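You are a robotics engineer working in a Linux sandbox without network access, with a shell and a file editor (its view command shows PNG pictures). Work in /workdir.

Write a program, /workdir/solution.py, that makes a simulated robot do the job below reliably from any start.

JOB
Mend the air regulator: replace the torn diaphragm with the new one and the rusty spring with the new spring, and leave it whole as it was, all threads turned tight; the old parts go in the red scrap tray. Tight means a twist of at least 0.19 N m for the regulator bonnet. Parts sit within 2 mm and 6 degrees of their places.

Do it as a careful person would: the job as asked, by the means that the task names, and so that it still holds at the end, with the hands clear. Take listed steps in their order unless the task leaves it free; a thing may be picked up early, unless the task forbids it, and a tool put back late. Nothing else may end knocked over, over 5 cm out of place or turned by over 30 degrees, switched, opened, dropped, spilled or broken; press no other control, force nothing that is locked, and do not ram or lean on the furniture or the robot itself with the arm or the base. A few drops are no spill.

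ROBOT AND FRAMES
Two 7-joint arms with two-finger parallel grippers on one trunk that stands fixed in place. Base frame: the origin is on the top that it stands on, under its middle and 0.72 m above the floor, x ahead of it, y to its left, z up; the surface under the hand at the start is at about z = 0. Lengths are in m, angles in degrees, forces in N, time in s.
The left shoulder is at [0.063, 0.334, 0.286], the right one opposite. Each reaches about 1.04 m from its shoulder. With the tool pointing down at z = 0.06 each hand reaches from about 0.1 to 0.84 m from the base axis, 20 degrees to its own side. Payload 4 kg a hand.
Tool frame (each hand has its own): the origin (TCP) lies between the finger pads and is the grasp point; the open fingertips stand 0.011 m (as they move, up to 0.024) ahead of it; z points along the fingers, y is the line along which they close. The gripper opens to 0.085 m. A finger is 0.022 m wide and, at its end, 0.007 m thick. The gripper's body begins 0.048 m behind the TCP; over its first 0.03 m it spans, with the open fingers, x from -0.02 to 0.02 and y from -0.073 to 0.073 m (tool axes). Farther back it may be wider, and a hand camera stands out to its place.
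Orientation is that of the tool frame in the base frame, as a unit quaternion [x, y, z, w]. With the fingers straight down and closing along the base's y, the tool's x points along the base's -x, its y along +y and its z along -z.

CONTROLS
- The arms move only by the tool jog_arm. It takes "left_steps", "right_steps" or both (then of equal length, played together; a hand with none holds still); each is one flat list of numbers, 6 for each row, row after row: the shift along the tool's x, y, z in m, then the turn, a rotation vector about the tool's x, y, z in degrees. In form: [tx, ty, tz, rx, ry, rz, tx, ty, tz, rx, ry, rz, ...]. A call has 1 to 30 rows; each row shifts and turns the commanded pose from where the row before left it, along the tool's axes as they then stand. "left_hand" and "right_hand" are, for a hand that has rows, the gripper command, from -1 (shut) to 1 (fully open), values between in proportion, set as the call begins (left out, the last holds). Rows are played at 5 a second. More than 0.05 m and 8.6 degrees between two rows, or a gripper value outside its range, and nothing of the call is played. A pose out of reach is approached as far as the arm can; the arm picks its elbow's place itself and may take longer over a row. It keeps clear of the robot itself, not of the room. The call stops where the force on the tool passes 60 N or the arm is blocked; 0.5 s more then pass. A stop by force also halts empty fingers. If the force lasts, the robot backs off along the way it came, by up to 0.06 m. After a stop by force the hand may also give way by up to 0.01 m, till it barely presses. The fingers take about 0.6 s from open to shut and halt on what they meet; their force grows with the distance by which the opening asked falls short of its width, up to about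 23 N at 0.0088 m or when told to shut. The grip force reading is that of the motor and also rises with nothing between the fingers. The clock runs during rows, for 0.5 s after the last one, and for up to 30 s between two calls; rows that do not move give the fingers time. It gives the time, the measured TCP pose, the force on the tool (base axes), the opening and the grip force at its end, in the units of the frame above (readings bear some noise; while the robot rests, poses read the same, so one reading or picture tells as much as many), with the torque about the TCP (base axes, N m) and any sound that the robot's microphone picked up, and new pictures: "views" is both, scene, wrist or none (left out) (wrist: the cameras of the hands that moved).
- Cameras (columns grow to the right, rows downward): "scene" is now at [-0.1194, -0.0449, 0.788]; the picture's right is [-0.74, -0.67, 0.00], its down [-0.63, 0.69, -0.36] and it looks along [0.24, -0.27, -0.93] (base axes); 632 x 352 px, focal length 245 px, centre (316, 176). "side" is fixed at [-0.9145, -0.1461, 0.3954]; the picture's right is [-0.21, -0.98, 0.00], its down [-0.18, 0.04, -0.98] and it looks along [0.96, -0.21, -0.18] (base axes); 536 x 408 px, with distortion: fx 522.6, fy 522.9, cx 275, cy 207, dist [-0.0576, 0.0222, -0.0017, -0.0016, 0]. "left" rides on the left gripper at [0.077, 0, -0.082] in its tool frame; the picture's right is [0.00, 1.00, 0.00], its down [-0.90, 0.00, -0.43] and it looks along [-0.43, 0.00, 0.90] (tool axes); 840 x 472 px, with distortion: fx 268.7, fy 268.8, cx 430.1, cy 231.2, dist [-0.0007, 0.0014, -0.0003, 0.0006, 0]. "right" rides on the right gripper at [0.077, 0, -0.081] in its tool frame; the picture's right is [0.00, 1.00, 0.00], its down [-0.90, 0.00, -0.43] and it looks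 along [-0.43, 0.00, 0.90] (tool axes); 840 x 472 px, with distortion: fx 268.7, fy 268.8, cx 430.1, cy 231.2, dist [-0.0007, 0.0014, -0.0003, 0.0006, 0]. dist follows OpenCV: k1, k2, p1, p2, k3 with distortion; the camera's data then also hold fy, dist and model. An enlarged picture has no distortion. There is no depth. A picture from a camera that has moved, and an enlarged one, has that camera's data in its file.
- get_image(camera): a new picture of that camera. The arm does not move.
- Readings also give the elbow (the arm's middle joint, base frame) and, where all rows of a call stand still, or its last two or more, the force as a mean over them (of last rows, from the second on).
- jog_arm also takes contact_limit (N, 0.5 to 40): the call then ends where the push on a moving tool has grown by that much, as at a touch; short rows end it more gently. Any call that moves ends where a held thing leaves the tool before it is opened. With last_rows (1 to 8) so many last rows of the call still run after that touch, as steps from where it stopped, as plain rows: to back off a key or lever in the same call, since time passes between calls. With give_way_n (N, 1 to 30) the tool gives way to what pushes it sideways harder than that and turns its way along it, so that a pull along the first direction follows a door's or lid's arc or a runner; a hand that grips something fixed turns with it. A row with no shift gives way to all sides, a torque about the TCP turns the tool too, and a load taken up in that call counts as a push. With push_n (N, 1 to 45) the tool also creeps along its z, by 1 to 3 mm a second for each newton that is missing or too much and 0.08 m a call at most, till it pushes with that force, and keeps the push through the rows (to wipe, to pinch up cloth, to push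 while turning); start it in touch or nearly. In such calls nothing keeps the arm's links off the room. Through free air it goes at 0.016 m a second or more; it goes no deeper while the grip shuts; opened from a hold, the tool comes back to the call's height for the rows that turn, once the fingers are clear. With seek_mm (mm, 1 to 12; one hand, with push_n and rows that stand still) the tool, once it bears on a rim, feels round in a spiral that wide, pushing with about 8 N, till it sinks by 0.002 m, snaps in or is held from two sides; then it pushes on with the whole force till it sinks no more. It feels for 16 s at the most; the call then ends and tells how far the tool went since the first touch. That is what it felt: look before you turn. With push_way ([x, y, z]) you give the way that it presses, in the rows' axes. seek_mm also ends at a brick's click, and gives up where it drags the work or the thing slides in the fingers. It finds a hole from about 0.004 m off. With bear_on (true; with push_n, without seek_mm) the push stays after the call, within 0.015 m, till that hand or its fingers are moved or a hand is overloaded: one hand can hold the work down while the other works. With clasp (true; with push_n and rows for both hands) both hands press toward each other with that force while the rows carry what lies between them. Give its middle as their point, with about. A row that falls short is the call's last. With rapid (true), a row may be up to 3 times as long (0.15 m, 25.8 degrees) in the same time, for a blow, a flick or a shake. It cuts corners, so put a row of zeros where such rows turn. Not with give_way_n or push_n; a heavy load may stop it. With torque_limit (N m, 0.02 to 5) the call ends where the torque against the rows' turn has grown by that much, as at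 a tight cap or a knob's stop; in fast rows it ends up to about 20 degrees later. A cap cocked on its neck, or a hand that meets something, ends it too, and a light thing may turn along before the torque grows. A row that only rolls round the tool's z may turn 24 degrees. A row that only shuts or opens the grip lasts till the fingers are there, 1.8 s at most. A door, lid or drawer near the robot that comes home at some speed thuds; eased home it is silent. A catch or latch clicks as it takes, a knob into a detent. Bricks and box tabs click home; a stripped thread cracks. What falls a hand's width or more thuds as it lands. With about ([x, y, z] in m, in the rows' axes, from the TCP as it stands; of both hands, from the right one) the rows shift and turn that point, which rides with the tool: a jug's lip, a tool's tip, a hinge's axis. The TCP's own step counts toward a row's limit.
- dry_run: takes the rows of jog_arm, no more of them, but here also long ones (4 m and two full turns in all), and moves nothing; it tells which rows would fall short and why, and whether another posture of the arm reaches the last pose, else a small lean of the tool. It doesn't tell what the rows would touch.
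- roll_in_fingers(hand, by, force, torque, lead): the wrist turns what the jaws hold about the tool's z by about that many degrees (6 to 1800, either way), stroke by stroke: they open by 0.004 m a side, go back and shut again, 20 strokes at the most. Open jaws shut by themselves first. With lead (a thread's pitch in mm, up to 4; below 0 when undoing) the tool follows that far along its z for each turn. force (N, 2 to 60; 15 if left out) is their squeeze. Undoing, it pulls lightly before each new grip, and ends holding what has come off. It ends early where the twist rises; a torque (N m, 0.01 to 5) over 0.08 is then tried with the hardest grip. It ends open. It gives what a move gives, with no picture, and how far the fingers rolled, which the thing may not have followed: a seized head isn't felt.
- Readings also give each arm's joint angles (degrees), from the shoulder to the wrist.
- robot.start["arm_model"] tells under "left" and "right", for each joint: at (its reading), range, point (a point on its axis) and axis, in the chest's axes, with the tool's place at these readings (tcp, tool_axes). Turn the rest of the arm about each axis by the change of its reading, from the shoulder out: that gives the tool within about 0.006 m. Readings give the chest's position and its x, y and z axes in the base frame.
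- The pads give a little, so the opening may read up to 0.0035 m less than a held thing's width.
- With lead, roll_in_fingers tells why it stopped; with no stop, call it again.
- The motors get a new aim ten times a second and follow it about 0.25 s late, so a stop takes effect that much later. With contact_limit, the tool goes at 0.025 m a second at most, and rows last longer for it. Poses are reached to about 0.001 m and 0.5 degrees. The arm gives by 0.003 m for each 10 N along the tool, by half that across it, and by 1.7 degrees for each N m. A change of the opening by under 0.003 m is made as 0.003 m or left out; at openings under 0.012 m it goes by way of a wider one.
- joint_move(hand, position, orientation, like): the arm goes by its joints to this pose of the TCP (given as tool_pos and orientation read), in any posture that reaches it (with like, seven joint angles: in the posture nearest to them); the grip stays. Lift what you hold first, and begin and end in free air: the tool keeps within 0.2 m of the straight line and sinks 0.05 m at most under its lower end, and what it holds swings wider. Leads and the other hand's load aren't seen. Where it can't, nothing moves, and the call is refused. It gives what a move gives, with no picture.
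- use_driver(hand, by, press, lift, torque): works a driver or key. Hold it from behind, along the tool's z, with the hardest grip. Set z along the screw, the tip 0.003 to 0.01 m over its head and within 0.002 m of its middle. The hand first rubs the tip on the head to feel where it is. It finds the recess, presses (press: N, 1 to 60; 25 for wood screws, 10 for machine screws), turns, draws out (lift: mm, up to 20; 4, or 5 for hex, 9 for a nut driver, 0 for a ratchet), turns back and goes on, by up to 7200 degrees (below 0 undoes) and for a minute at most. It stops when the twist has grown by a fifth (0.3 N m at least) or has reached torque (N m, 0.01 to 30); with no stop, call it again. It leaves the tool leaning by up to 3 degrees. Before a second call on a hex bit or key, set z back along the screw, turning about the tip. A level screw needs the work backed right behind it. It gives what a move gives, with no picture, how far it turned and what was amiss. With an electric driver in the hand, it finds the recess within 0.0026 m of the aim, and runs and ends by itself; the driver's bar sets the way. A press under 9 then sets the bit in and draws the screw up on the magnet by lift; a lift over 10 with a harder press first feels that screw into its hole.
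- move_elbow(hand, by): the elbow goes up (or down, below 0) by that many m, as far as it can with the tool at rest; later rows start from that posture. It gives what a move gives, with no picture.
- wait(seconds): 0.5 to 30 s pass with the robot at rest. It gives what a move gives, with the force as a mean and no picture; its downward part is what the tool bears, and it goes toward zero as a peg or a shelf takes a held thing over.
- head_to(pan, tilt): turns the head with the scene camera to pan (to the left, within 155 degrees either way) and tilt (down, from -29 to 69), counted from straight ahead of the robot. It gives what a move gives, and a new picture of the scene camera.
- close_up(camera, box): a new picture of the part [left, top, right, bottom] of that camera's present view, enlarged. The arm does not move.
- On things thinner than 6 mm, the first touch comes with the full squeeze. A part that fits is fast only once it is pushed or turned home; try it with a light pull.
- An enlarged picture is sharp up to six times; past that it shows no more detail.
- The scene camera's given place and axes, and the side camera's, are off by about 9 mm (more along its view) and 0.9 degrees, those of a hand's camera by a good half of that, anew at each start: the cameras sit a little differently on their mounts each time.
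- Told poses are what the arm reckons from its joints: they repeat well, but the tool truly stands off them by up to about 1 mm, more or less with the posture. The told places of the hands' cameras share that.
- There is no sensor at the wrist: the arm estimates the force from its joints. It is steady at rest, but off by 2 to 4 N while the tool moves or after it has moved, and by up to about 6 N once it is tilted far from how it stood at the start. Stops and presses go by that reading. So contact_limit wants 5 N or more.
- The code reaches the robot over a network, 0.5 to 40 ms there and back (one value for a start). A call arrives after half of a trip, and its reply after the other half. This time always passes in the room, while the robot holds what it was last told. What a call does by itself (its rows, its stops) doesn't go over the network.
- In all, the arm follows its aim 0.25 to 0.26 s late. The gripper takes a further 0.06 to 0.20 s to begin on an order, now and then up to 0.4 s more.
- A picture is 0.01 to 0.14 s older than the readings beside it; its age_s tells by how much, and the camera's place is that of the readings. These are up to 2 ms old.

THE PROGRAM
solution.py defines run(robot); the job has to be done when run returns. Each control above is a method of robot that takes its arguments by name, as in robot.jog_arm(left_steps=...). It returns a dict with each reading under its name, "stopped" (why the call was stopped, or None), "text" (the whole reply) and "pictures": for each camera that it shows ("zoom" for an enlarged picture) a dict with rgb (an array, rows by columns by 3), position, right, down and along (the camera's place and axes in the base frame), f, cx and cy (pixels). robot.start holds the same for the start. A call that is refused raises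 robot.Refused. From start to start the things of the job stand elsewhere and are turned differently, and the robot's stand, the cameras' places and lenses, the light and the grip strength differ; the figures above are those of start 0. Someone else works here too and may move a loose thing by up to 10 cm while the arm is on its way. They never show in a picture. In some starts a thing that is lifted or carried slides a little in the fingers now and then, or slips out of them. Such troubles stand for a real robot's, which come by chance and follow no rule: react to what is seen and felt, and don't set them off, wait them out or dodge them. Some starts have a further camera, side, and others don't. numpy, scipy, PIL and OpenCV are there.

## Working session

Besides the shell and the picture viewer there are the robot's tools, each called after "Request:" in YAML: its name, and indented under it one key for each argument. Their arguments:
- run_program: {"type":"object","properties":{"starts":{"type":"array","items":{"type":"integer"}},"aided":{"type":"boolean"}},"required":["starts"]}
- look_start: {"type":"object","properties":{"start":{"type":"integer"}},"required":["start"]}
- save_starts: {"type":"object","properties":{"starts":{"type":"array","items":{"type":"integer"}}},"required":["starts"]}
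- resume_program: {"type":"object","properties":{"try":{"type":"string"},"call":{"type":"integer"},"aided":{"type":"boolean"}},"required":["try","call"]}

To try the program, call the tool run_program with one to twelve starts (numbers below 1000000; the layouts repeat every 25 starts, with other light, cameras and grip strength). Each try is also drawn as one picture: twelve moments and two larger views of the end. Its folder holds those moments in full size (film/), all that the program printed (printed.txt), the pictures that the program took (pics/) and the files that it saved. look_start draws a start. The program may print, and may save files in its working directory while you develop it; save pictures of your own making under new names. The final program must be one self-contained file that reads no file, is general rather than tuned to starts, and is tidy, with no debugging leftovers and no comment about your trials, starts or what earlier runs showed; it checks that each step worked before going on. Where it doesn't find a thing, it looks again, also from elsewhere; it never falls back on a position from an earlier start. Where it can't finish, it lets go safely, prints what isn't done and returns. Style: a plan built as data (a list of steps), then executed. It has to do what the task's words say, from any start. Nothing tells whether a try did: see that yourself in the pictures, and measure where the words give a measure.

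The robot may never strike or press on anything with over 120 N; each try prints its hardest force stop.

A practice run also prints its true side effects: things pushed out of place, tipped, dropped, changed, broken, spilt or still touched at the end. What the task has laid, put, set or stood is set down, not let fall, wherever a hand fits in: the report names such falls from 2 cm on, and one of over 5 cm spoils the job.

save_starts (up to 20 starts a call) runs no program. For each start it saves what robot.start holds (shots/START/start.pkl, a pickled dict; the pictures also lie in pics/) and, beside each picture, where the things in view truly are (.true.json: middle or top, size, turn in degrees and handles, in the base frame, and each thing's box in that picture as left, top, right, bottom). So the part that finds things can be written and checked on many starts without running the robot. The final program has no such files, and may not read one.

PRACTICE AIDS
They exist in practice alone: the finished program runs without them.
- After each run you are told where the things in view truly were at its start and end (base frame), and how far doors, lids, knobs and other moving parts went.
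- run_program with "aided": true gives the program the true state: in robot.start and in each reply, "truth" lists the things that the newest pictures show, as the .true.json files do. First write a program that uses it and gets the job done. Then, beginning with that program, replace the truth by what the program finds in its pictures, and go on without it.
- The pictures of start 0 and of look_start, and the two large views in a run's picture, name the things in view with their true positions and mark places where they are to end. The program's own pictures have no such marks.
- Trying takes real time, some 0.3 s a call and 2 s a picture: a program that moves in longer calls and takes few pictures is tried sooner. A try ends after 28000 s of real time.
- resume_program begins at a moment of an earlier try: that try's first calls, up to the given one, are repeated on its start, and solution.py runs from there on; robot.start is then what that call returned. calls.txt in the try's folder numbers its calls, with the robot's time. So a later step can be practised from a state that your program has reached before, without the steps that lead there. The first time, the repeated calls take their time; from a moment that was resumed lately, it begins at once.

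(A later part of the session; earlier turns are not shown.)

View /tmp/m.png

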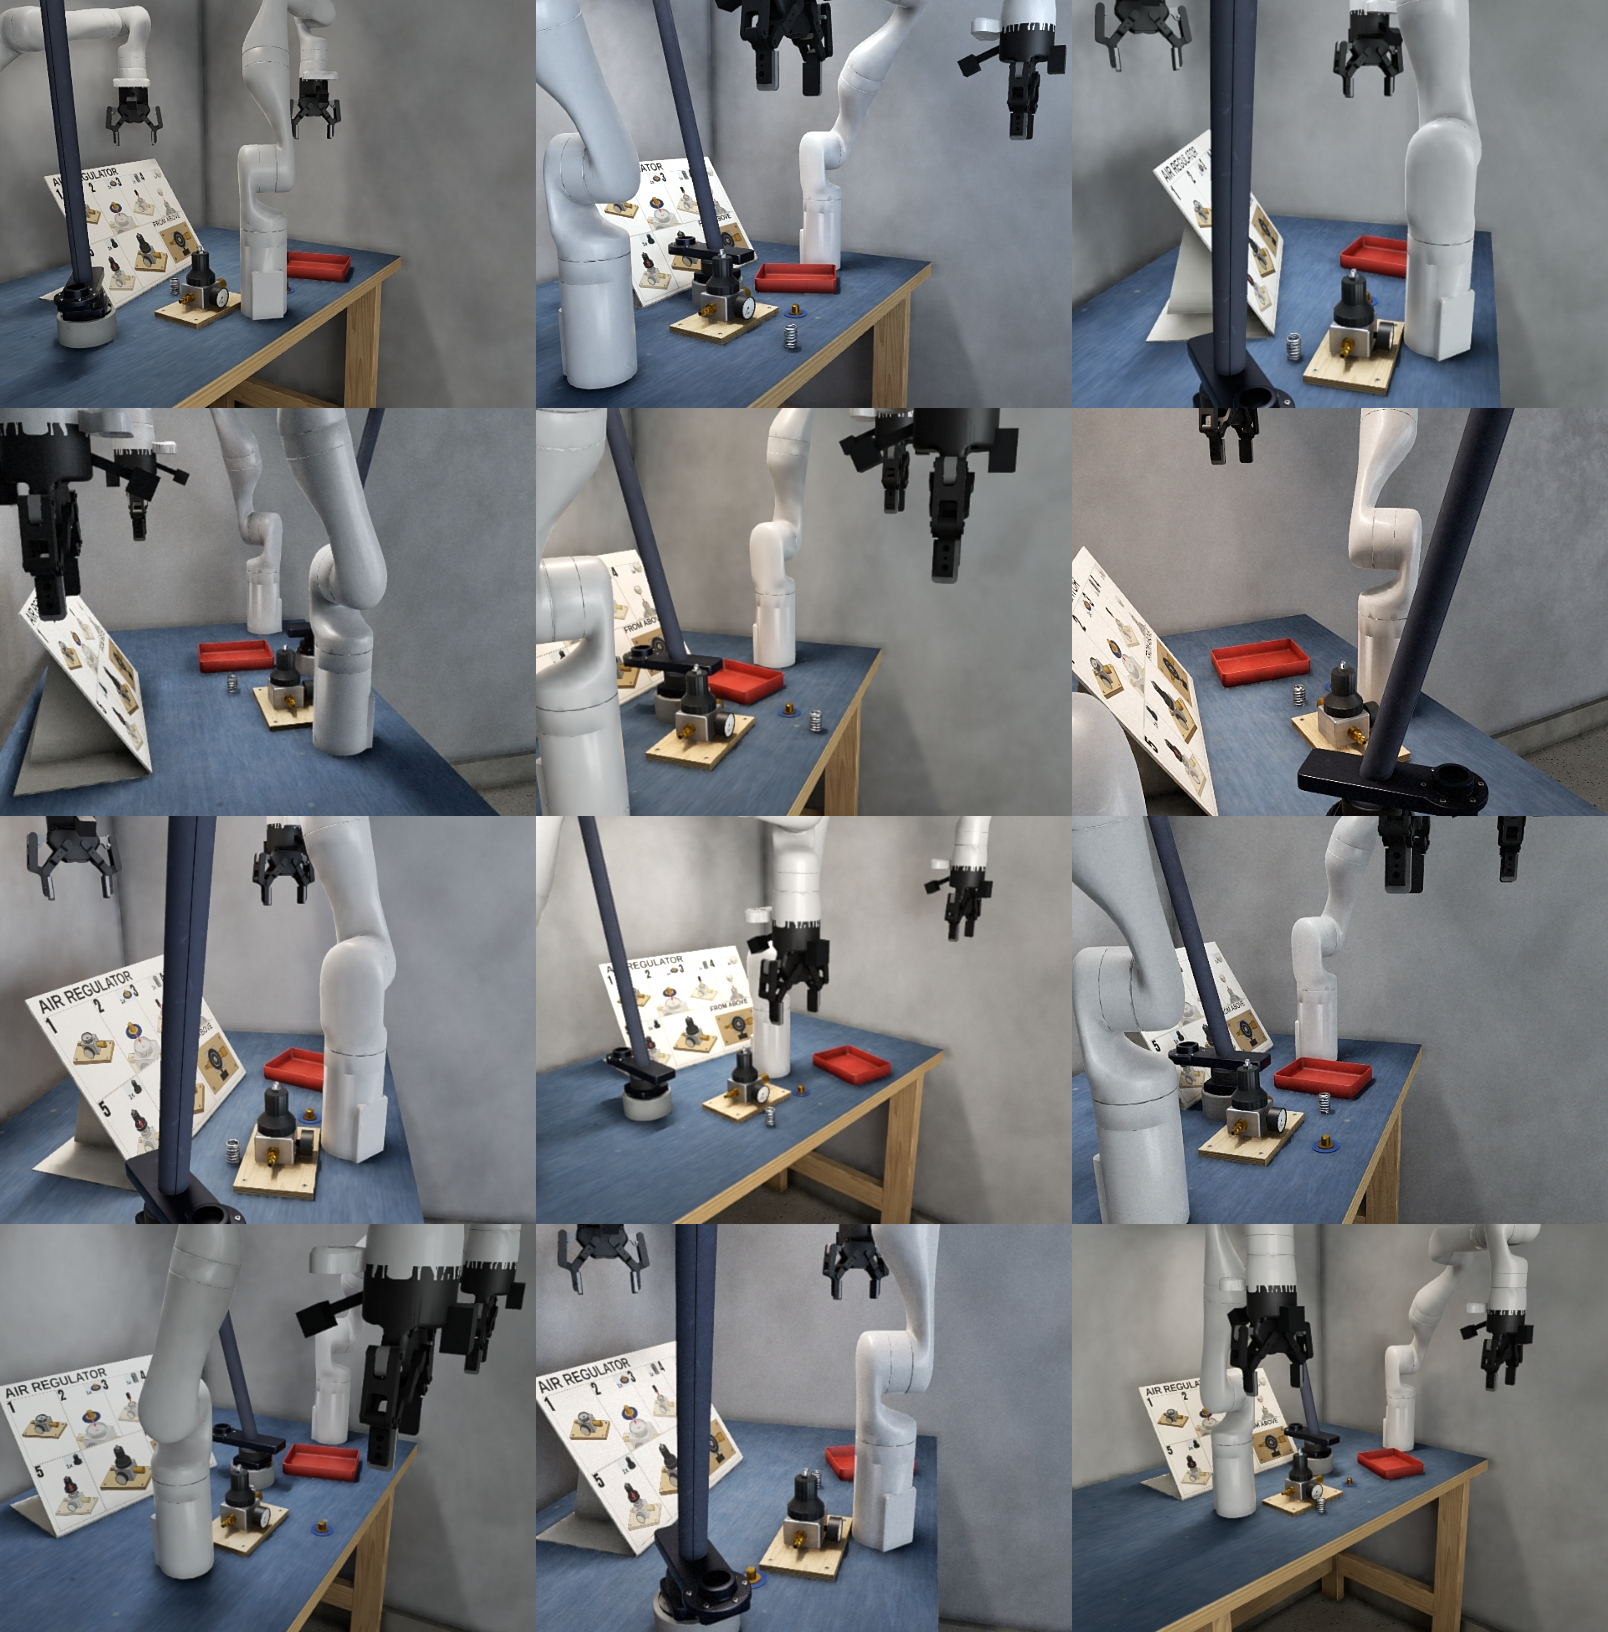

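Request:
save_starts:
  starts: [15,16,17,18,19,20,21,22,23,24]

```text
shots/15: start.pkl, pics/000_scene.true.json, pics/000_right.true.json, pics/000_left.true.json, pics/000_side.true.json
shots/16: start.pkl, pics/000_scene.true.json, pics/000_right.true.json, pics/000_left.true.json, pics/000_side.true.json
shots/17: start.pkl, pics/000_scene.true.json, pics/000_right.true.json, pics/000_left.true.json, pics/000_side.true.json
shots/18: start.pkl, pics/000_scene.true.json, pics/000_right.true.json, pics/000_left.true.json, pics/000_side.true.json
shots/19: start.pkl, pics/000_scene.true.json, pics/000_right.true.json, pics/000_left.true.json, pics/000_side.true.json
shots/20: start.pkl, pics/000_scene.true.json, pics/000_right.true.json, pics/000_left.true.json, pics/000_side.true.json
shots/21: start.pkl, pics/000_scene.true.json, pics/000_right.true.json, pics/000_left.true.json, pics/000_side.true.json
shots/22: start.pkl, pics/000_scene.true.json, pics/000_right.true.json, pics/000_left.true.json, pics/000_side.true.json
shots/23: start.pkl, pics/000_scene.true.json, pics/000_right.true.json, pics/000_left.true.json, pics/000_side.true.json
shots/24: start.pkl, pics/000_scene.true.json, pics/000_right.true.json, pics/000_left.true.json, pics/000_side.true.json
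```

```bash
cd /workdir; cat > solution.py <<'EOF'
import numpy as np
from PIL import Image
def run(robot):
    print(robot.start.get('truth'))
    for i,(cam,box) in enumerate([('side',[0,150,134,252]),('side',[60,170,250,315]),('side',[140,230,260,330]),('scene',[180,85,300,250]),('scene',[270,170,380,250])]):
        r=robot.close_up(camera=cam,box=box)
        print(r['text'])
        print({k:(v if k!='rgb' else v.shape) for k,v in r['pictures']['zoom'].items()})
    r=robot.head_to(pan=0,tilt=69)
    print(r['text'])
    r=robot.close_up(camera='scene',box=[316-53,176-30,316+53,176+30])
    print({k:(v if k!='rgb' else v.shape) for k,v in r['pictures']['zoom'].items()})
    r=robot.dry_run(left_steps=[0.3,0,0,0,0,0, 0,0,0.2,0,0,0])
    print(r)
EOF
```

```text
(no output)
```

Request:
run_program:
  starts: [6]
  aided: true

```text
start 6: the program ran to its end; ended at 2 s after 8 calls; force stops 0; side effects: none; picture: runs/003_start6/film.png
truly, at the start (base frame, m): new diaphragm middle [0.164, -0.334, 0.009], turned 120.0 degrees; new spring middle [0.133, -0.155, 0.017], turned 180.0 degrees; regulator bonnet middle [0.095, -0.209, 0.094], turned -45.0 degrees; scrap top [0.302, -0.457, 0.004], turned -67.0 degrees; regulator leaflet middle [0.341, -0.124, 0.133], turned -52.0 degrees; red scrap tray middle [0.302, -0.457, 0.015], turned -67.0 degrees
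truly, at the end (base frame, m): new diaphragm middle [0.164, -0.334, 0.009], turned 120.0 degrees; new spring middle [0.133, -0.155, 0.017], turned 180.0 degrees; regulator bonnet middle [0.095, -0.209, 0.094], turned -45.0 degrees; scrap top [0.302, -0.457, 0.004], turned -67.0 degrees; regulator leaflet middle [0.341, -0.124, 0.133], turned -52.0 degrees; red scrap tray middle [0.302, -0.457, 0.015], turned -67.0 degrees
[-0.1073, -0.0473,  0.7962]), 'right': array([-0.6678, -0.7444,  0.    ]), 'down': array([-0.655 ,  0.5876, -0.4751]), 'along': array([ 0.3537, -0.3173, -0.8799]), 'f': 480.4, 'cx': 478.1, 'cy': 194.1, 'age_s': 0.051, 'rgb': (352, 632, 3)}
4.40 times; it has an f, cx and cy of its own
{'position': array([-0.1073, -0.0473,  0.7962]), 'right': array([-0.6678, -0.7444,  0.    ]), 'down': array([-0.655 ,  0.5876, -0.4751]), 'along': array([ 0.3537, -0.3173, -0.8799]), 'f': 990.8, 'cx': 276.4, 'cy': 26.4, 'age_s': 0.038, 'rgb': (352, 632, 3)}
time_s: 1.6
left_tool_pos: [0.4564, -0.06, 0.3903]
left_orientation: [-0.001, 1.0, 0.0, 0.001]
left_wrist_force: [-0.1, 0.1, 0.7]
left_wrist_torque: [-0.01, -0.02, 0.02]
left_width: 0.0852
left_gripper_force: 0.1
left_joint angles: [45.4, 36.6, 2.7, 39.4, -1.6, 104.0, 136.3]
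left_elbow: [0.24, 0.1552, 0.6241]
right_tool_pos: [0.4152, -0.4701, 0.3664]
right_orientation: [0.0, 1.0, -0.001, 0.001]
right_wrist_force: [0.1, 0.2, -0.1]
right_wrist_torque: [-0.04, 0.0, 0.01]
right_width: 0.0852
right_gripper_force: 0.0
right_joint angles: [26.6, 13.5, 62.5, 86.8, -11.9, 86.9, -144.2]
right_elbow: [0.1558, -0.291, 0.6939]
chest position: [-0.0001, 0.0001, 0.2859]
chest axes: [[1.0, 0.0, 0.0], [0.0, 1.0, 0.0], [0.0, 0.0, 1.0]]
head pan, tilt: [0.0, 68.8]
{'position': array([-0.0996, -0.    ,  0.788 ]), 'right': array([-5.e-04, -1.e+00,  0.e+00]), 'down': array([-9.324e-01,  5.000e-04, -3.614e-01]), 'along': array([ 3.614e-01, -2.000e-04, -9.324e-01]), 'f': 1321.0, 'cx': 316.0, 'cy': 176.0, 'age_s': 0.031, 'rgb': (352, 632, 3)}
{'stopped': None, 'text': 'every row is in reach', 'every row is in reach': '', 'truth': [{'name': 'new diaphragm', 'centre': [0.164, -0.334, 0.009], 'size': [0.044, 0.044, 0.018], 'yaw': 120.0, 'tilt': 0, 'foot_top_z': [0.0, 0.018]}, {'name': 'new spring', 'centre': [0.133, -0.155, 0.017], 'size': [0.022, 0.022, 0.034], 'yaw': 180.0, 'tilt': 0, 'foot_top_z': [0.0, 0.034]}, {'name': 'regulator bonnet', 'centre': [0.095, -0.209, 0.094], 'size': [0.058, 0.058, 0.074], 'yaw': -45.0, 'tilt': 0, 'foot_top_z': [0.057, 0.131]}, {'name': 'scrap', 'top': [0.302, -0.457, 0.004], 'size': [0.124, 0.164], 'yaw': -67.0}, {'name': 'regulator leaflet', 'centre': [0.341, -0.124, 0.133], 'size': [0.42, 0.193, 0.265], 'yaw': -52.0, 'tilt': 0, 'foot_top_z': [0.0, 0.265]}, {'name': 'red scrap tray', 'centre': [0.302, -0.457, 0.015], 'size': [0.13, 0.17, 0.03], 'yaw': -67.0, 'tilt': 0, 'foot_top_z': [0.0, 0.03]}], 'pictures': {}}
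```

```bash
cd /workdir; ls runs/* runs/*/pics; cat runs/003_start6/calls.txt; head -c 3000 runs/003_start6/printed.txt; python3 -c "
import pickle,json,numpy as np
from PIL import Image
ims=[]
for i in range(15,25):
    s=pickle.load(open(f'shots/{i}/start.pkl','rb'))
    t=json.load(open(f'shots/{i}/pics/000_scene.true.json'))
    print(i,list(s['pictures']),s['left_tool_pos'],s['right_tool_pos'],s['head pan, tilt'])
    for th in t['things']: print('    ',th['name'],th.get('centre',th.get('top')),th['yaw'],th.get('box'))
    ims.append(s['pictures']['scene']['rgb'])
W=Image.new('RGB',(632*3,352*4))
for i,im in enumerate(ims): W.paste(Image.fromarray(im),((i%3)*632,(i//3)*352))
W.save('/tmp/m.png')
"
```

```text
runs/003_start6:
calls.txt
film
film.png
pics
printed.txt
solution.py

runs/003_start6/pics:
000_left.json
000_left.png
000_right.json
000_right.png
000_scene.json
000_scene.png
000_side.json
000_side.png
001_zoom.json
001_zoom.png
002_zoom.json
002_zoom.png
003_zoom.json
003_zoom.png
004_zoom.json
004_zoom.png
005_zoom.json
005_zoom.png
006_scene.json
006_scene.png
007_zoom.json
007_zoom.png
1 0.0 s close_up
2 0.1 s close_up
3 0.1 s close_up
4 0.1 s close_up
5 0.1 s close_up
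6 1.6 s head_to
7 1.6 s close_up
8 1.6 s dry_run
[{'name': 'new diaphragm', 'centre': [0.164, -0.334, 0.009], 'size': [0.044, 0.044, 0.018], 'yaw': 120.0, 'tilt': 0, 'foot_top_z': [0.0, 0.018]}, {'name': 'new spring', 'centre': [0.133, -0.155, 0.017], 'size': [0.022, 0.022, 0.034], 'yaw': 180.0, 'tilt': 0, 'foot_top_z': [0.0, 0.034]}, {'name': 'regulator bonnet', 'centre': [0.095, -0.209, 0.094], 'size': [0.058, 0.058, 0.074], 'yaw': -45.0, 'tilt': 0, 'foot_top_z': [0.057, 0.131]}, {'name': 'scrap', 'top': [0.302, -0.457, 0.004], 'size': [0.124, 0.164], 'yaw': -67.0}, {'name': 'regulator leaflet', 'centre': [0.341, -0.124, 0.133], 'size': [0.42, 0.193, 0.265], 'yaw': -52.0, 'tilt': 0, 'foot_top_z': [0.0, 0.265]}, {'name': 'red scrap tray', 'centre': [0.302, -0.457, 0.015], 'size': [0.13, 0.17, 0.03], 'yaw': -67.0, 'tilt': 0, 'foot_top_z': [0.0, 0.03]}]
3.89 times; it has an f, cx and cy of its own
{'position': array([-0.4035,  0.1563,  0.4155]), 'right': array([-0.6003, -0.7998,  0.    ]), 'down': array([-0.2398,  0.18  , -0.954 ]), 'along': array([ 0.763 , -0.5726, -0.2998]), 'f': 1814.6, 'cx': 1086.3, 'cy': 226.6, 'age_s': 0.089, 'rgb': (408, 536, 3)}
2.78 times; it has an f, cx and cy of its own
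{'position': array([-0.4035,  0.1563,  0.4155]), 'right': array([-0.6003, -0.7998,  0.    ]), 'down': array([-0.2398,  0.18  , -0.954 ]), 'along': array([ 0.763 , -0.5726, -0.2998]), 'f': 1298.3, 'cx': 605.5, 'cy': 103.4, 'age_s': 0.099, 'rgb': (408, 536, 3)}
4.04 times; it has an f, cx and cy of its own
{'position': array([-0.4035,  0.1563,  0.4155]), 'right': array([-0.6003, -0.7998,  0.    ]), 'down': array([-0.2398,  0.18  , -0.954 ]), 'along': array([ 0.763 , -0.5726, -0.2998]), 'f': 1885.5, 'cx': 573.0, 'cy': -93.0, 'age_s': 0.052, 'rgb': (408, 536, 3)}
2.13 times; it has an f, cx and cy of its own
{'position': array([-0.1073, -0.0473,  0.7962]), 'right': array([-0.6678, -0.7444,  0.    ]), 'down': array([-0.655 ,  0.5876, -0.4751]), 'along': array([ 0.3537, -0.3173, -0.8799]), 'f': 480.4, 'cx': 478.1, 'cy': 194.1, 'age_s': 0.051, 'rgb': (352, 632, 3)}
4.40 times; it has an f, cx and cy of its own
{'position': array([-0.1073, -0.0473,  0.7962]), 'right': array([-0.6678, -0.7444,  0.    ]), 'down': array([-0.655 ,  0.5876, -0.4751]), 'along': array([ 0.3537, -0.3173, -0.8799]), 'f': 990.8, 'cx': 276.4, 'cy': 26.4, 'age_s': 0.038, 'rgb': (352, 632, 3)}
time_s: 1.6
left_tool_pos: [0.4564, -0.06, 0.3903]
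left_orientation: [-0.001, 1.0, 0.0, 0.001]
left_wrist_force: [-0.1, 0.1, 0.7]
left_wrist_torque: [-0.01, -0.02, 0.02]
left_width: 0.0852
left_gripper_force: 0.1
left_joint angles: [45.4, 36.6, 2.7, 39.4, -1.6, 104.0, 136.3]
left_elbow: [0.24, 0.1552, 0.6241]
right_tool_pos: [0.4152, -0.4701, 0.3664]
right_orientation: [0.0, 1.0, -0.001, 0.001]
right_wrist_force: [0.1, 0.2, -0.1]
right_wrist_torque: [-0.04, 0.0, 0.01]
right_width: 0.0852
right_gripper_force: 0.0
right_joint angles: [26.6, 13.5, 62.5, 86.8, -11.9, 86.9, -144.2]
right_elbow: [0.1558, -0.291, 0.6939]
chest position: [-0.0001, 0.0001, 15 ['scene', 'right', 'left', 'side'] [0.4578, -0.0433, 0.363] [0.3612, -0.5128, 0.3502] [-55.2, 53.0]
     new diaphragm [0.166, -0.339, 0.009] -67.0 [289, 224, 302, 235]
     new spring [0.222, -0.235, 0.017] -43.0 [259, 237, 267, 247]
     regulator bonnet [0.095, -0.209, 0.094] -45.0 [276, 255, 296, 277]
     scrap [0.31, -0.399, 0.004] -31.0 None
     regulator leaflet [0.431, -0.082, 0.133] -59.0 [66, 146, 231, 319]
     red scrap tray [0.31, -0.399, 0.015] -31.0 [249, 175, 301, 219]
16 ['scene', 'right', 'left', 'side'] [0.4077, 0.477, 0.3751] [0.3737, 0.047, 0.3361] [30.9, 62.3]
     new diaphragm [0.249, 0.3, 0.009] 60.0 [297, 168, 310, 179]
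     new spring [0.213, 0.23, 0.017] 134.0 [312, 184, 318, 194]
     regulator bonnet [0.13, 0.165, 0.094] 90.0 [309, 203, 329, 225]
     scrap [0.202, 0.472, 0.004] 113.0 None
     red scrap tray [0.202, 0.472, 0.015] 113.0 [243, 135, 277, 175]
17 ['scene', 'right', 'left', 'side'] [0.3699, -0.0691, 0.3537] [0.3772, -0.5011, 0.3286] [-56.8, 68.8]
     new diaphragm [0.163, -0.209, 0.009] -40.0 [245, 174, 260, 188]
     new spring [0.003, -0.259, 0.017] 97.0 [305, 188, 312, 199]
     regulator bonnet [0.025, -0.138, 0.094] -45.0 [263, 210, 287, 234]
     scrap [0.225, -0.369, 0.004] -60.0 None
     regulator leaflet [0.221, 0.061, 0.133] -33.0 [56, 149, 230, 352]
     red scrap tray [0.225, -0.369, 0.015] -60.0 [234, 106, 286, 149]
18 ['scene', 'right', 'left', 'side'] [0.5425, -0.035, 0.3261] [0.4345, -0.4523, 0.3953] [-12.5, 68.8]
     new diaphragm [0.183, -0.05, 0.009] 68.0 [297, 182, 312, 196]
     new spring [0.12, 0.02, 0.017] 25.0 [281, 206, 289, 216]
     regulator bonnet [0.08, -0.185, 0.094] 90.0 [348, 194, 370, 216]
     scrap [0.023, 0.148, 0.004] 94.0 None
19 ['scene', 'right', 'left', 'side'] [0.5417, 0.0439, 0.3324] [0.3674, -0.2769, 0.3853] [10.9, 69.7]
     new diaphragm [0.168, 0.02, 0.009] -25.0 [321, 176, 334, 189]
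     new spring [0.172, -0.057, 0.017] -19.0 [347, 180, 355, 188]
     regulator bonnet [0.08, -0.085, 0.094] 90.0 [349, 199, 369, 220]
     scrap [0.076, 0.154, 0.004] 75.0 None
20 ['scene', 'right', 'left', 'side'] [0.459, 0.0339, 0.3704] [0.3784, -0.262, 0.3436] [14.1, 71.6]
     new diaphragm [0.215, -0.032, 0.009] -159.0 [343, 158, 356, 170]
     new spring [0.117, 0.031, 0.017] -99.0 [323, 180, 330, 189]
     regulator bonnet [0.08, -0.085, 0.094] 90.0 [351, 191, 370, 210]
     scrap [0.079, 0.167, 0.004] 64.0 None
21 ['scene', 'right', 'left', 'side'] [0.5436, -0.013, 0.3318] [0.4049, -0.4318, 0.3555] [-20.3, 68.8]
     new diaphragm [0.13, -0.066, 0.009] -165.0 [299, 189, 314, 203]
     new spring [0.161, -0.144, 0.017] -166.0 [323, 172, 331, 181]
     regulator bonnet [0.03, -0.135, 0.094] 90.0 [332, 202, 353, 225]
     scrap [0.09, 0.174, 0.004] 112.0 None
22 ['scene', 'right', 'left', 'side'] [0.3583, 0.1126, 0.3874] [0.4603, -0.2893, 0.3379] [3.1, 68.1]
     new diaphragm [0.252, 0.005, 0.009] -103.0 [313, 163, 325, 174]
     new spring [0.031, -0.11, 0.017] 53.0 [349, 227, 357, 235]
     regulator bonnet [0.13, -0.035, 0.094] 90.0 [321, 185, 340, 205]
     scrap [0.162, 0.161, 0.004] -6.0 None
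     red scrap tray [0.162, 0.161, 0.015] -6.0 [243, 167, 300, 211]
23 ['scene', 'right', 'left', 'side'] [0.4549, -0.0679, 0.4112] [0.4152, -0.6284, 0.3231] [-33.5, 62.5]
     new diaphragm [0.092, -0.102, 0.009] -155.0 [296, 225, 309, 237]
     new spring [0.234, -0.158, 0.017] 79.0 [292, 186, 298, 195]
     regulator bonnet [0.095, -0.209, 0.094] -45.0 [319, 198, 336, 217]
     scrap [0.278, -0.474, 0.004] -48.0 None
     regulator leaflet [0.36, -0.075, 0.133] -49.0 [187, 86, 300, 236]
     red scrap tray [0.278, -0.474, 0.015] -48.0 [331, 128, 376, 161]
24 ['scene', 'right', 'left', 'side'] [0.5412, -0.0472, 0.3132] [0.3651, -0.5291, 0.4064] [-32.0, 62.2]
     new diaphragm [0.184, -0.47, 0.009] 129.0 None
     new spring [0.192, -0.113, 0.017] 37.0 [280, 208, 288, 218]
     regulator bonnet [0.095, -0.209, 0.094] -45.0 [319, 206, 339, 229]
     scrap [0.374, -0.401, 0.004] -58.0 None
     regulator leaflet [0.419, -0.046, 0.133] -48.0 [142, 59, 282, 237]
     red scrap tray [0.374, -0.401, 0.015] -58.0 [302, 110, 359, 156]
```

View /tmp/m.png

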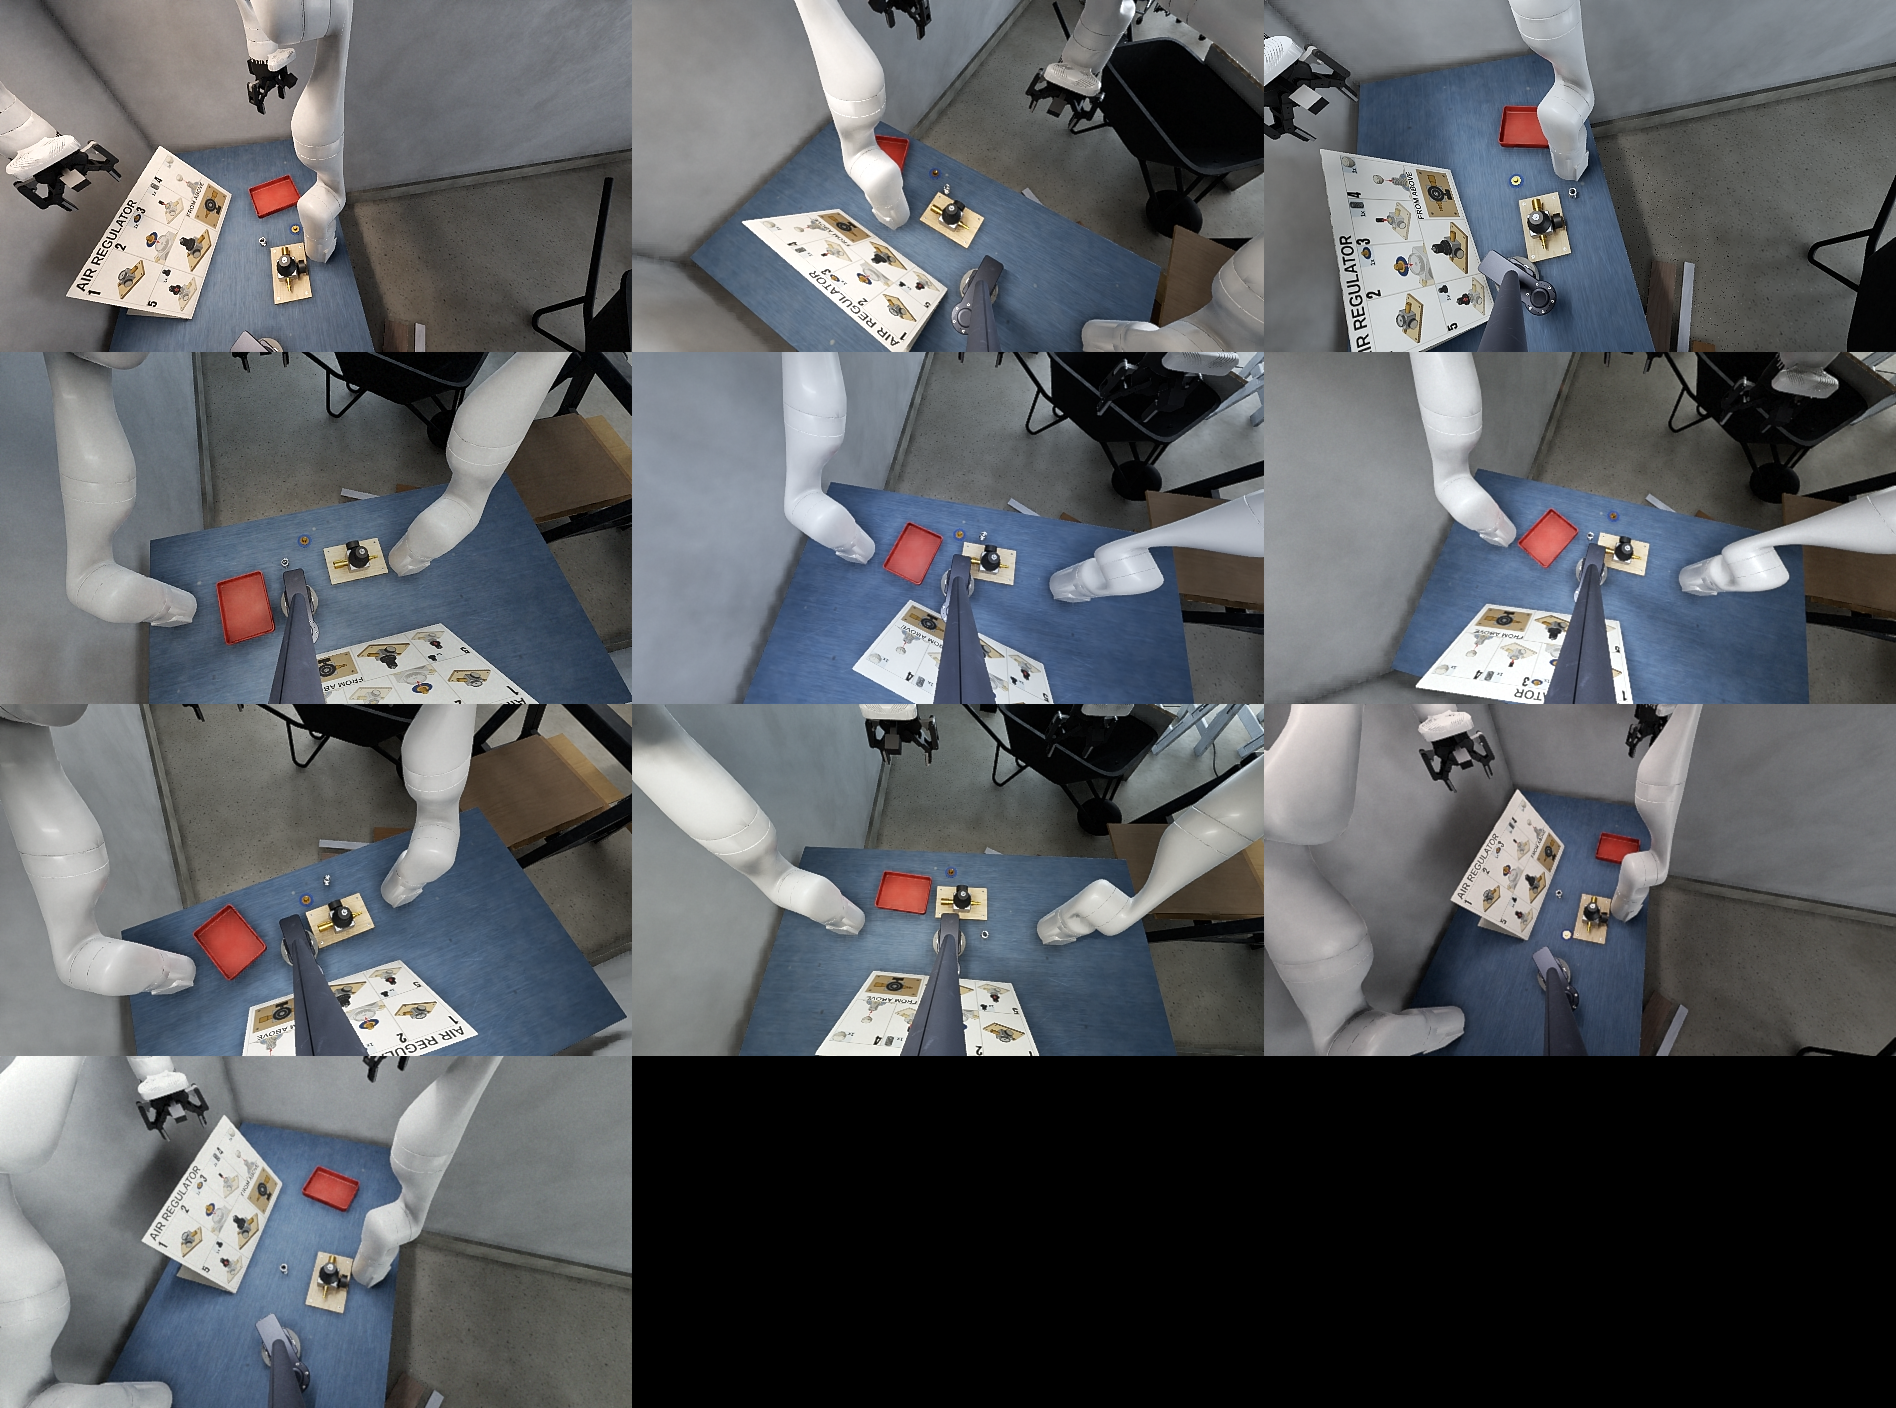

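```bash
cd /workdir; python3 -c "
from PIL import Image
fs=['001','002','003','004','005','007']
W=Image.new('RGB',(632*3,408*2))
for i,f in enumerate(fs): W.paste(Image.open(f'runs/003_start6/pics/{f}_zoom.png'),((i%3)*632,(i//3)*408))
W.save('/tmp/m.png')
"
```

```text
(no output)
```

View /tmp/m.png

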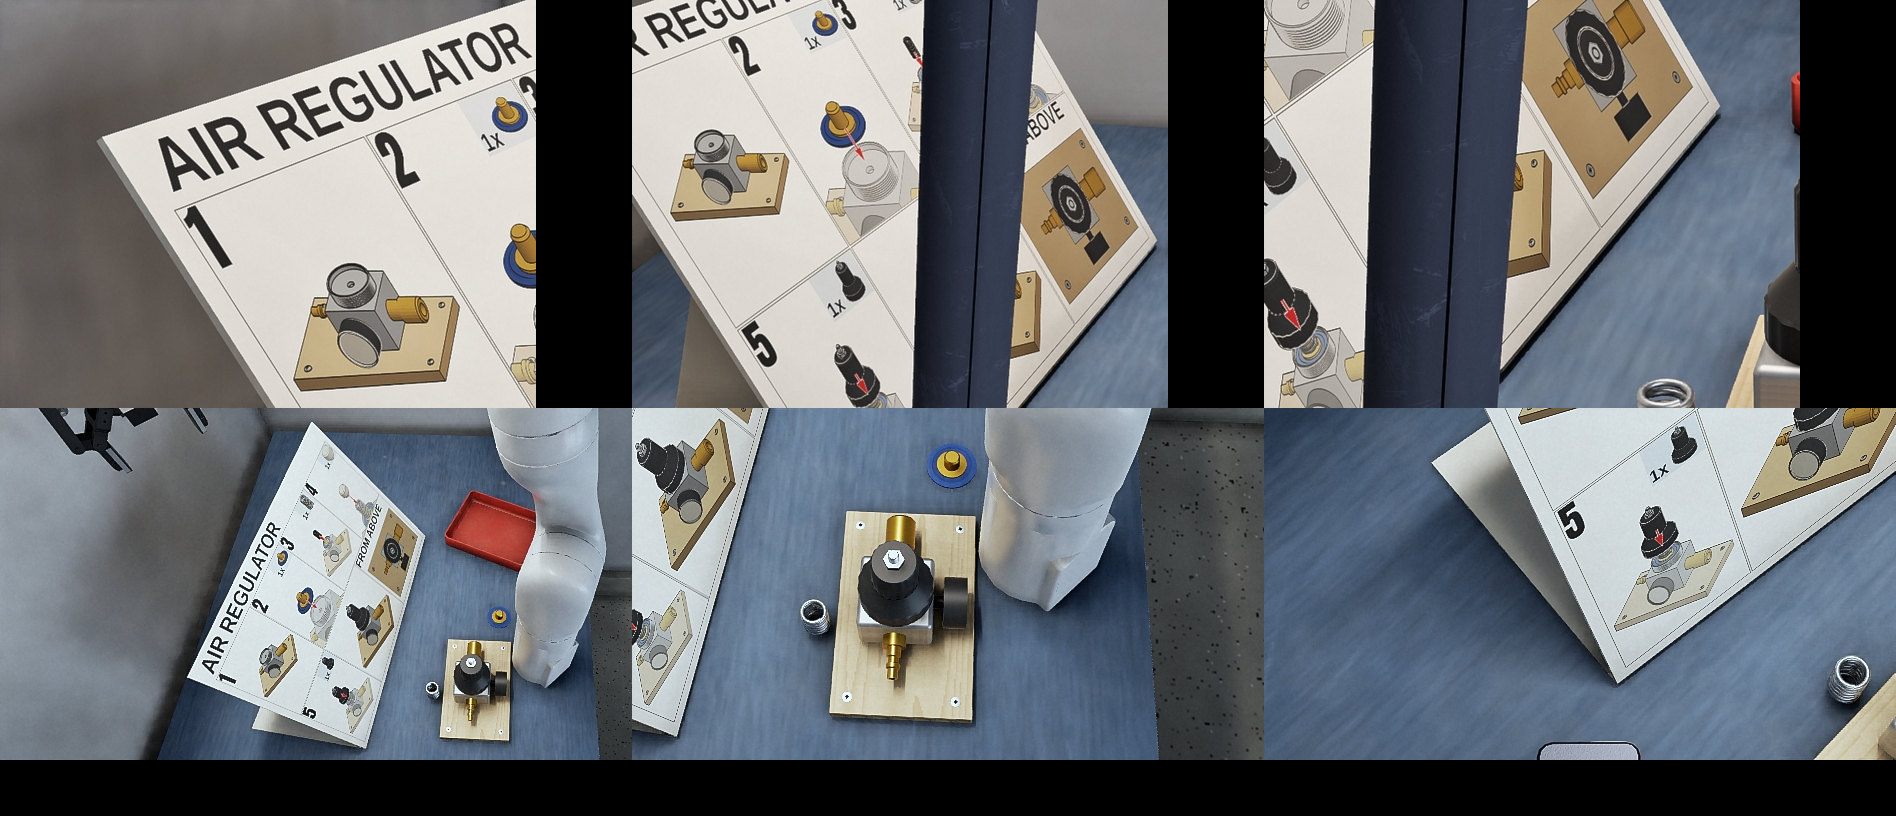

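```bash
mkdir -p /workdir/dev; cd /workdir; cat > dev/lib0.py <<'EOF'
import numpy as np, pickle, time
from scipy.spatial.transform import Rotation as Rot
np.set_printoptions(precision=4, suppress=True, linewidth=200)
def down(yaw, tilt=0.0):
    """camera side (tool x) points to azimuth yaw; tilt>0 leans the hand's body to the camera side"""
    a=np.radians(yaw); x=np.array([np.cos(a),np.sin(a),0]); z=np.array([0,0,-1.]); y=np.cross(z,x)
    return np.column_stack([x,y,z])@Rot.from_rotvec([0,-np.radians(tilt),0]).as_matrix()
class Bot:
    def __init__(s,robot):
        s.r=robot; s.last=robot.start; s.log=[]
    def pose(s,h):
        return np.array(s.last[h+'_tool_pos']), Rot.from_quat(s.last[h+'_orientation']).as_matrix()
    def call(s,name,tag='',**kw):
        r=getattr(s.r,name)(**kw)
        if 'left_tool_pos' in r: s.last=r
        h=kw.get('hand') or ('left' if 'left_steps' in kw else 'right')
        if 'left_tool_pos' in r:
            p,R=s.pose(h)
            print(f"[{name} {tag}] t={r['time_s']} {h} p={p} z={R[:,2]} yaw={np.degrees(np.arctan2(R[1,0],R[0,0])):.1f} F={r[h+'_wrist_force']} T={r[h+'_wrist_torque']} w={r[h+'_width']} g={r[h+'_gripper_force']} q={r[h+'_joint angles']} stop={r['stopped']}")
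            extra=[l for l in r['text'].split('\n') if not l.startswith(('left_','right_','chest','head','time_s'))]
            if extra: print('     ',extra)
        elif name=='dry_run': print('[dry]',tag,r['text'])
        return r
    def rows(s,p0,R0,p1,R1,step=0.04,ang=8.):
        rv=Rot.from_matrix(R0.T@R1).as_rotvec()
        n=int(max(1,np.ceil(np.linalg.norm(p1-p0)/step),np.ceil(np.degrees(np.linalg.norm(rv))/ang)))
        out=[];R=R0
        for i in range(n):
            out.append(list(R.T@(p1-p0)/n)+list(np.degrees(rv)/n)); R=R@Rot.from_rotvec(rv/n).as_matrix()
        return out
    def move(s,h,p,R=None,step=0.04,ang=8.,grip=None,tag='',still=0,**kw):
        p0,R0=s.pose(h)
        rows=s.rows(p0,R0,np.array(p,float),R0 if R is None else R,step,ang)+[[0]*6]*still
        for i in range(0,len(rows),30):
            k=dict(kw); k[h+'_steps']=[float(v) for r in rows[i:i+30] for v in r]
            if grip is not None: k[h+'_hand']=grip
            r=s.call('jog_arm',tag,**k)
            if r['stopped']: break
        return r
    def grip(s,h,w,n=4):
        return s.call('jog_arm','grip',**{h+'_steps':[0]*6*n,h+'_hand':float(np.clip(w/0.085*2-1,-1,1))})
    def dry(s,h,p,R,tag=''):
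        p0,R0=s.pose(h)
        rv=Rot.from_matrix(R0.T@R).as_rotvec()
        return s.call('dry_run',tag,**{h+'_steps':[float(v) for v in list(R0.T@(np.array(p)-p0))+list(np.degrees(rv))]})
    def zoom(s,cam,P,half,pic=None):
        pic=pic or s.r.get_image(camera=cam)['pictures'][cam]
        d=np.array(P)-pic['position']; z=d@pic['along']
        u=pic['cx']+pic['f']*(d@pic['right'])/z; v=pic['cy']+pic['f']*(d@pic['down'])/z
        H,W=pic['rgb'].shape[:2]; hv=pic['f']*half/z; hu=hv*W/H
        box=[int(max(0,u-hu)),int(max(0,v-hv)),int(min(W,u+hu)),int(min(H,v+hv))]
        return s.r.close_up(camera=cam,box=box)
    def truth(s,name,r=None):
        for t in (r or s.last).get('truth',[]):
            if t['name']==name: return t
EOF
cat > dev/e1.py <<'EOF'
def run(robot):
    b=Bot(robot)
    L=b.truth('regulator leaflet'); B=b.truth('regulator bonnet')
    b.move('right',[0.30,0.16,0.30],down(180,0))
    t=time.time()
    r=b.move('right',[0.37,0.17,0.24],down(180,15),views='wrist')
    print('real',time.time()-t)
    pic=r['pictures']['right']
    c=np.array(L['centre']); a=np.radians(L['yaw']); u=np.array([np.cos(a),np.sin(a),0]); n=np.array([-u[1],u[0],0]); up=(n*0.193+np.array([0,0,.265]))/0.328
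    for du,dv in [(-0.1,0.05),(0.1,0.05),(-0.1,-0.08),(0.1,-0.08),(0.15,0.05)]:
        b.zoom('right',c+u*du+up*dv,0.075,pic)
    p=np.array(B['centre'])
    for yaw in range(-180,180,30):
        b.dry('right',[p[0],p[1],0.11],down(yaw),f'right yaw {yaw}')
    for yaw in range(-180,180,60):
        b.dry('left',[p[0],p[1],0.11],down(yaw),f'left yaw {yaw}')
EOF
cat dev/lib0.py dev/e1.py > solution.py
```

```text
(no output)
```

Request:
run_program:
  starts: [3]
  aided: true

```text
start 3: the program ran to its end; ended at 3 s after 25 calls; force stops 0; side effects: none; picture: runs/004_start3/film.png
truly, at the start (base frame, m): new diaphragm middle [0.094, 0.07, 0.009], turned 48.0 degrees; new spring middle [0.207, 0.083, 0.017], turned -87.0 degrees; regulator bonnet middle [0.12, 0.185, 0.094], turned -90.0 degrees; scrap top [0.177, -0.088, 0.004], turned -93.0 degrees; regulator leaflet middle [0.482, 0.164, 0.133], turned -85.0 degrees; red scrap tray middle [0.177, -0.088, 0.015], turned -93.0 degrees
truly, at the end (base frame, m): new diaphragm middle [0.094, 0.07, 0.009], turned 48.0 degrees; new spring middle [0.207, 0.083, 0.017], turned -87.0 degrees; regulator bonnet middle [0.12, 0.185, 0.094], turned -90.0 degrees; scrap top [0.177, -0.088, 0.004], turned -93.0 degrees; regulator leaflet middle [0.482, 0.164, 0.133], turned -85.0 degrees; red scrap tray middle [0.177, -0.088, 0.015], turned -93.0 degrees
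p=[0.37   0.1696 0.2401] z=[ 0.2558  0.0037 -0.9667] yaw=179.9 F=[0.0, -0.3, 1.2] T=[0.15, 0.18, 0.04] w=0.0851 g=0.0 q=[68.4, 36.0, 6.3, 70.1, 10.3, 67.6, 112.9] stop=None
      ["right joints allow a turn about the tool's z of: [330.0, -70.0]"]
real 3.212646007537842
[dry] right yaw -180 every row is in reach
[dry] right yaw -150 every row is in reach
[dry] right yaw -120 every row is in reach
[dry] right yaw -90 every row is in reach
[dry] right yaw -60 every row is in reach
[dry] right yaw -30 right hand would fall short: row 1 (row 1: joint 7 at its end (1 is at the shoulder); short by 0.038 m and 20.0 degrees; another posture of the arm reaches the last pose)
[dry] right yaw 0 every row is in reach
[dry] right yaw 30 every row is in reach
[dry] right yaw 60 every row is in reach
[dry] right yaw 90 every row is in reach
[dry] right yaw 120 every row is in reach
[dry] right yaw 150 every row is in reach
[dry] left yaw -180 left hand would fall short: row 1 (row 1: the arm would meet the robot's body; short by 0.172 m and 0.0 degrees; no clear posture reaches the last pose from here; it does with the tool turned by [0.0, 15.0, 0.0] degrees about the base axes)
[dry] left yaw -120 left hand would fall short: row 1 (row 1: the arm would meet the robot's body; short by 0.192 m and 21.0 degrees; no clear posture reaches the last pose from here; it does with the tool turned by [8.0, 13.0, 0.0] degrees about the base axes)
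[dry] left yaw -60 left hand would fall short: row 1 (row 1: the arm would meet the other arm; short by 0.272 m and 60.0 degrees; no clear posture reaches the last pose from here; it does with the tool turned by [4.0, 14.0, 0.0] degrees about the base axes)
[dry] left yaw 0 left hand would fall short: row 1 (row 1: joint 4 at its end (1 is at the shoulder); short by 0.136 m and 45.0 degrees; no clear posture reaches the last pose from here; it does with the tool turned by [15.0, 0.0, 0.0] degrees about the base axes)
[dry] left yaw 60 left hand would fall short: row 1 (row 1: joint 4 at its end (1 is at the shoulder); short by 0.127 m and 28.0 degrees; no clear posture reaches the last pose from here; it does with the tool turned by [8.0, 13.0, 0.0] degrees about the base axes)
[dry] left yaw 120 left hand would fall short: row 1 (row 1: joint 4 at its end (1 is at the shoulder); short by 0.141 m and 16.0 degrees; no clear posture reaches the last pose from here; it does with the tool turned by [4.0, 14.0, 0.0] degrees about the base axes)
```

```bash
cd /workdir; head -5 runs/004_start3/printed.txt; cat > dev/mont.py <<'EOF'
import sys
from PIL import Image
def mont(fs,cols=2,out='/tmp/m.png',scale=1.0):
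    ims=[Image.open(f).convert('RGB') for f in fs]
    ims=[i.resize((int(i.width*scale),int(i.height*scale)),Image.LANCZOS) if scale!=1 else i for i in ims]
    w=max(i.width for i in ims);h=max(i.height for i in ims)
    W=Image.new('RGB',(w*cols,h*((len(ims)+cols-1)//cols)))
    for k,i in enumerate(ims): W.paste(i,((k%cols)*w,(k//cols)*h))
    W.save(out)
if __name__=='__main__':
    mont(sys.argv[3:],int(sys.argv[1]),scale=float(sys.argv[2]))
EOF
python3 dev/mont.py 2 1 runs/004_start3/pics/00[1-6]*.png
```

```text
[jog_arm ] t=1.4 right p=[0.2995 0.1602 0.2994] z=[-0.    -0.002 -1.   ] yaw=179.9 F=[1.1, 0.1, 0.6] T=[0.21, 0.28, 0.0] w=0.0851 g=0.0 q=[63.9, 33.6, 0.1, 61.4, 0.0, 85.1, 116.1] stop=None
      ["right joints allow a turn about the tool's z of: [320.0, -70.0]"]
[jog_arm ] t=2.6 right p=[0.37   0.1696 0.2401] z=[ 0.2558  0.0037 -0.9667] yaw=179.9 F=[0.0, -0.3, 1.2] T=[0.15, 0.18, 0.04] w=0.0851 g=0.0 q=[68.4, 36.0, 6.3, 70.1, 10.3, 67.6, 112.9] stop=None
      ["right joints allow a turn about the tool's z of: [330.0, -70.0]"]
real 3.212646007537842
```

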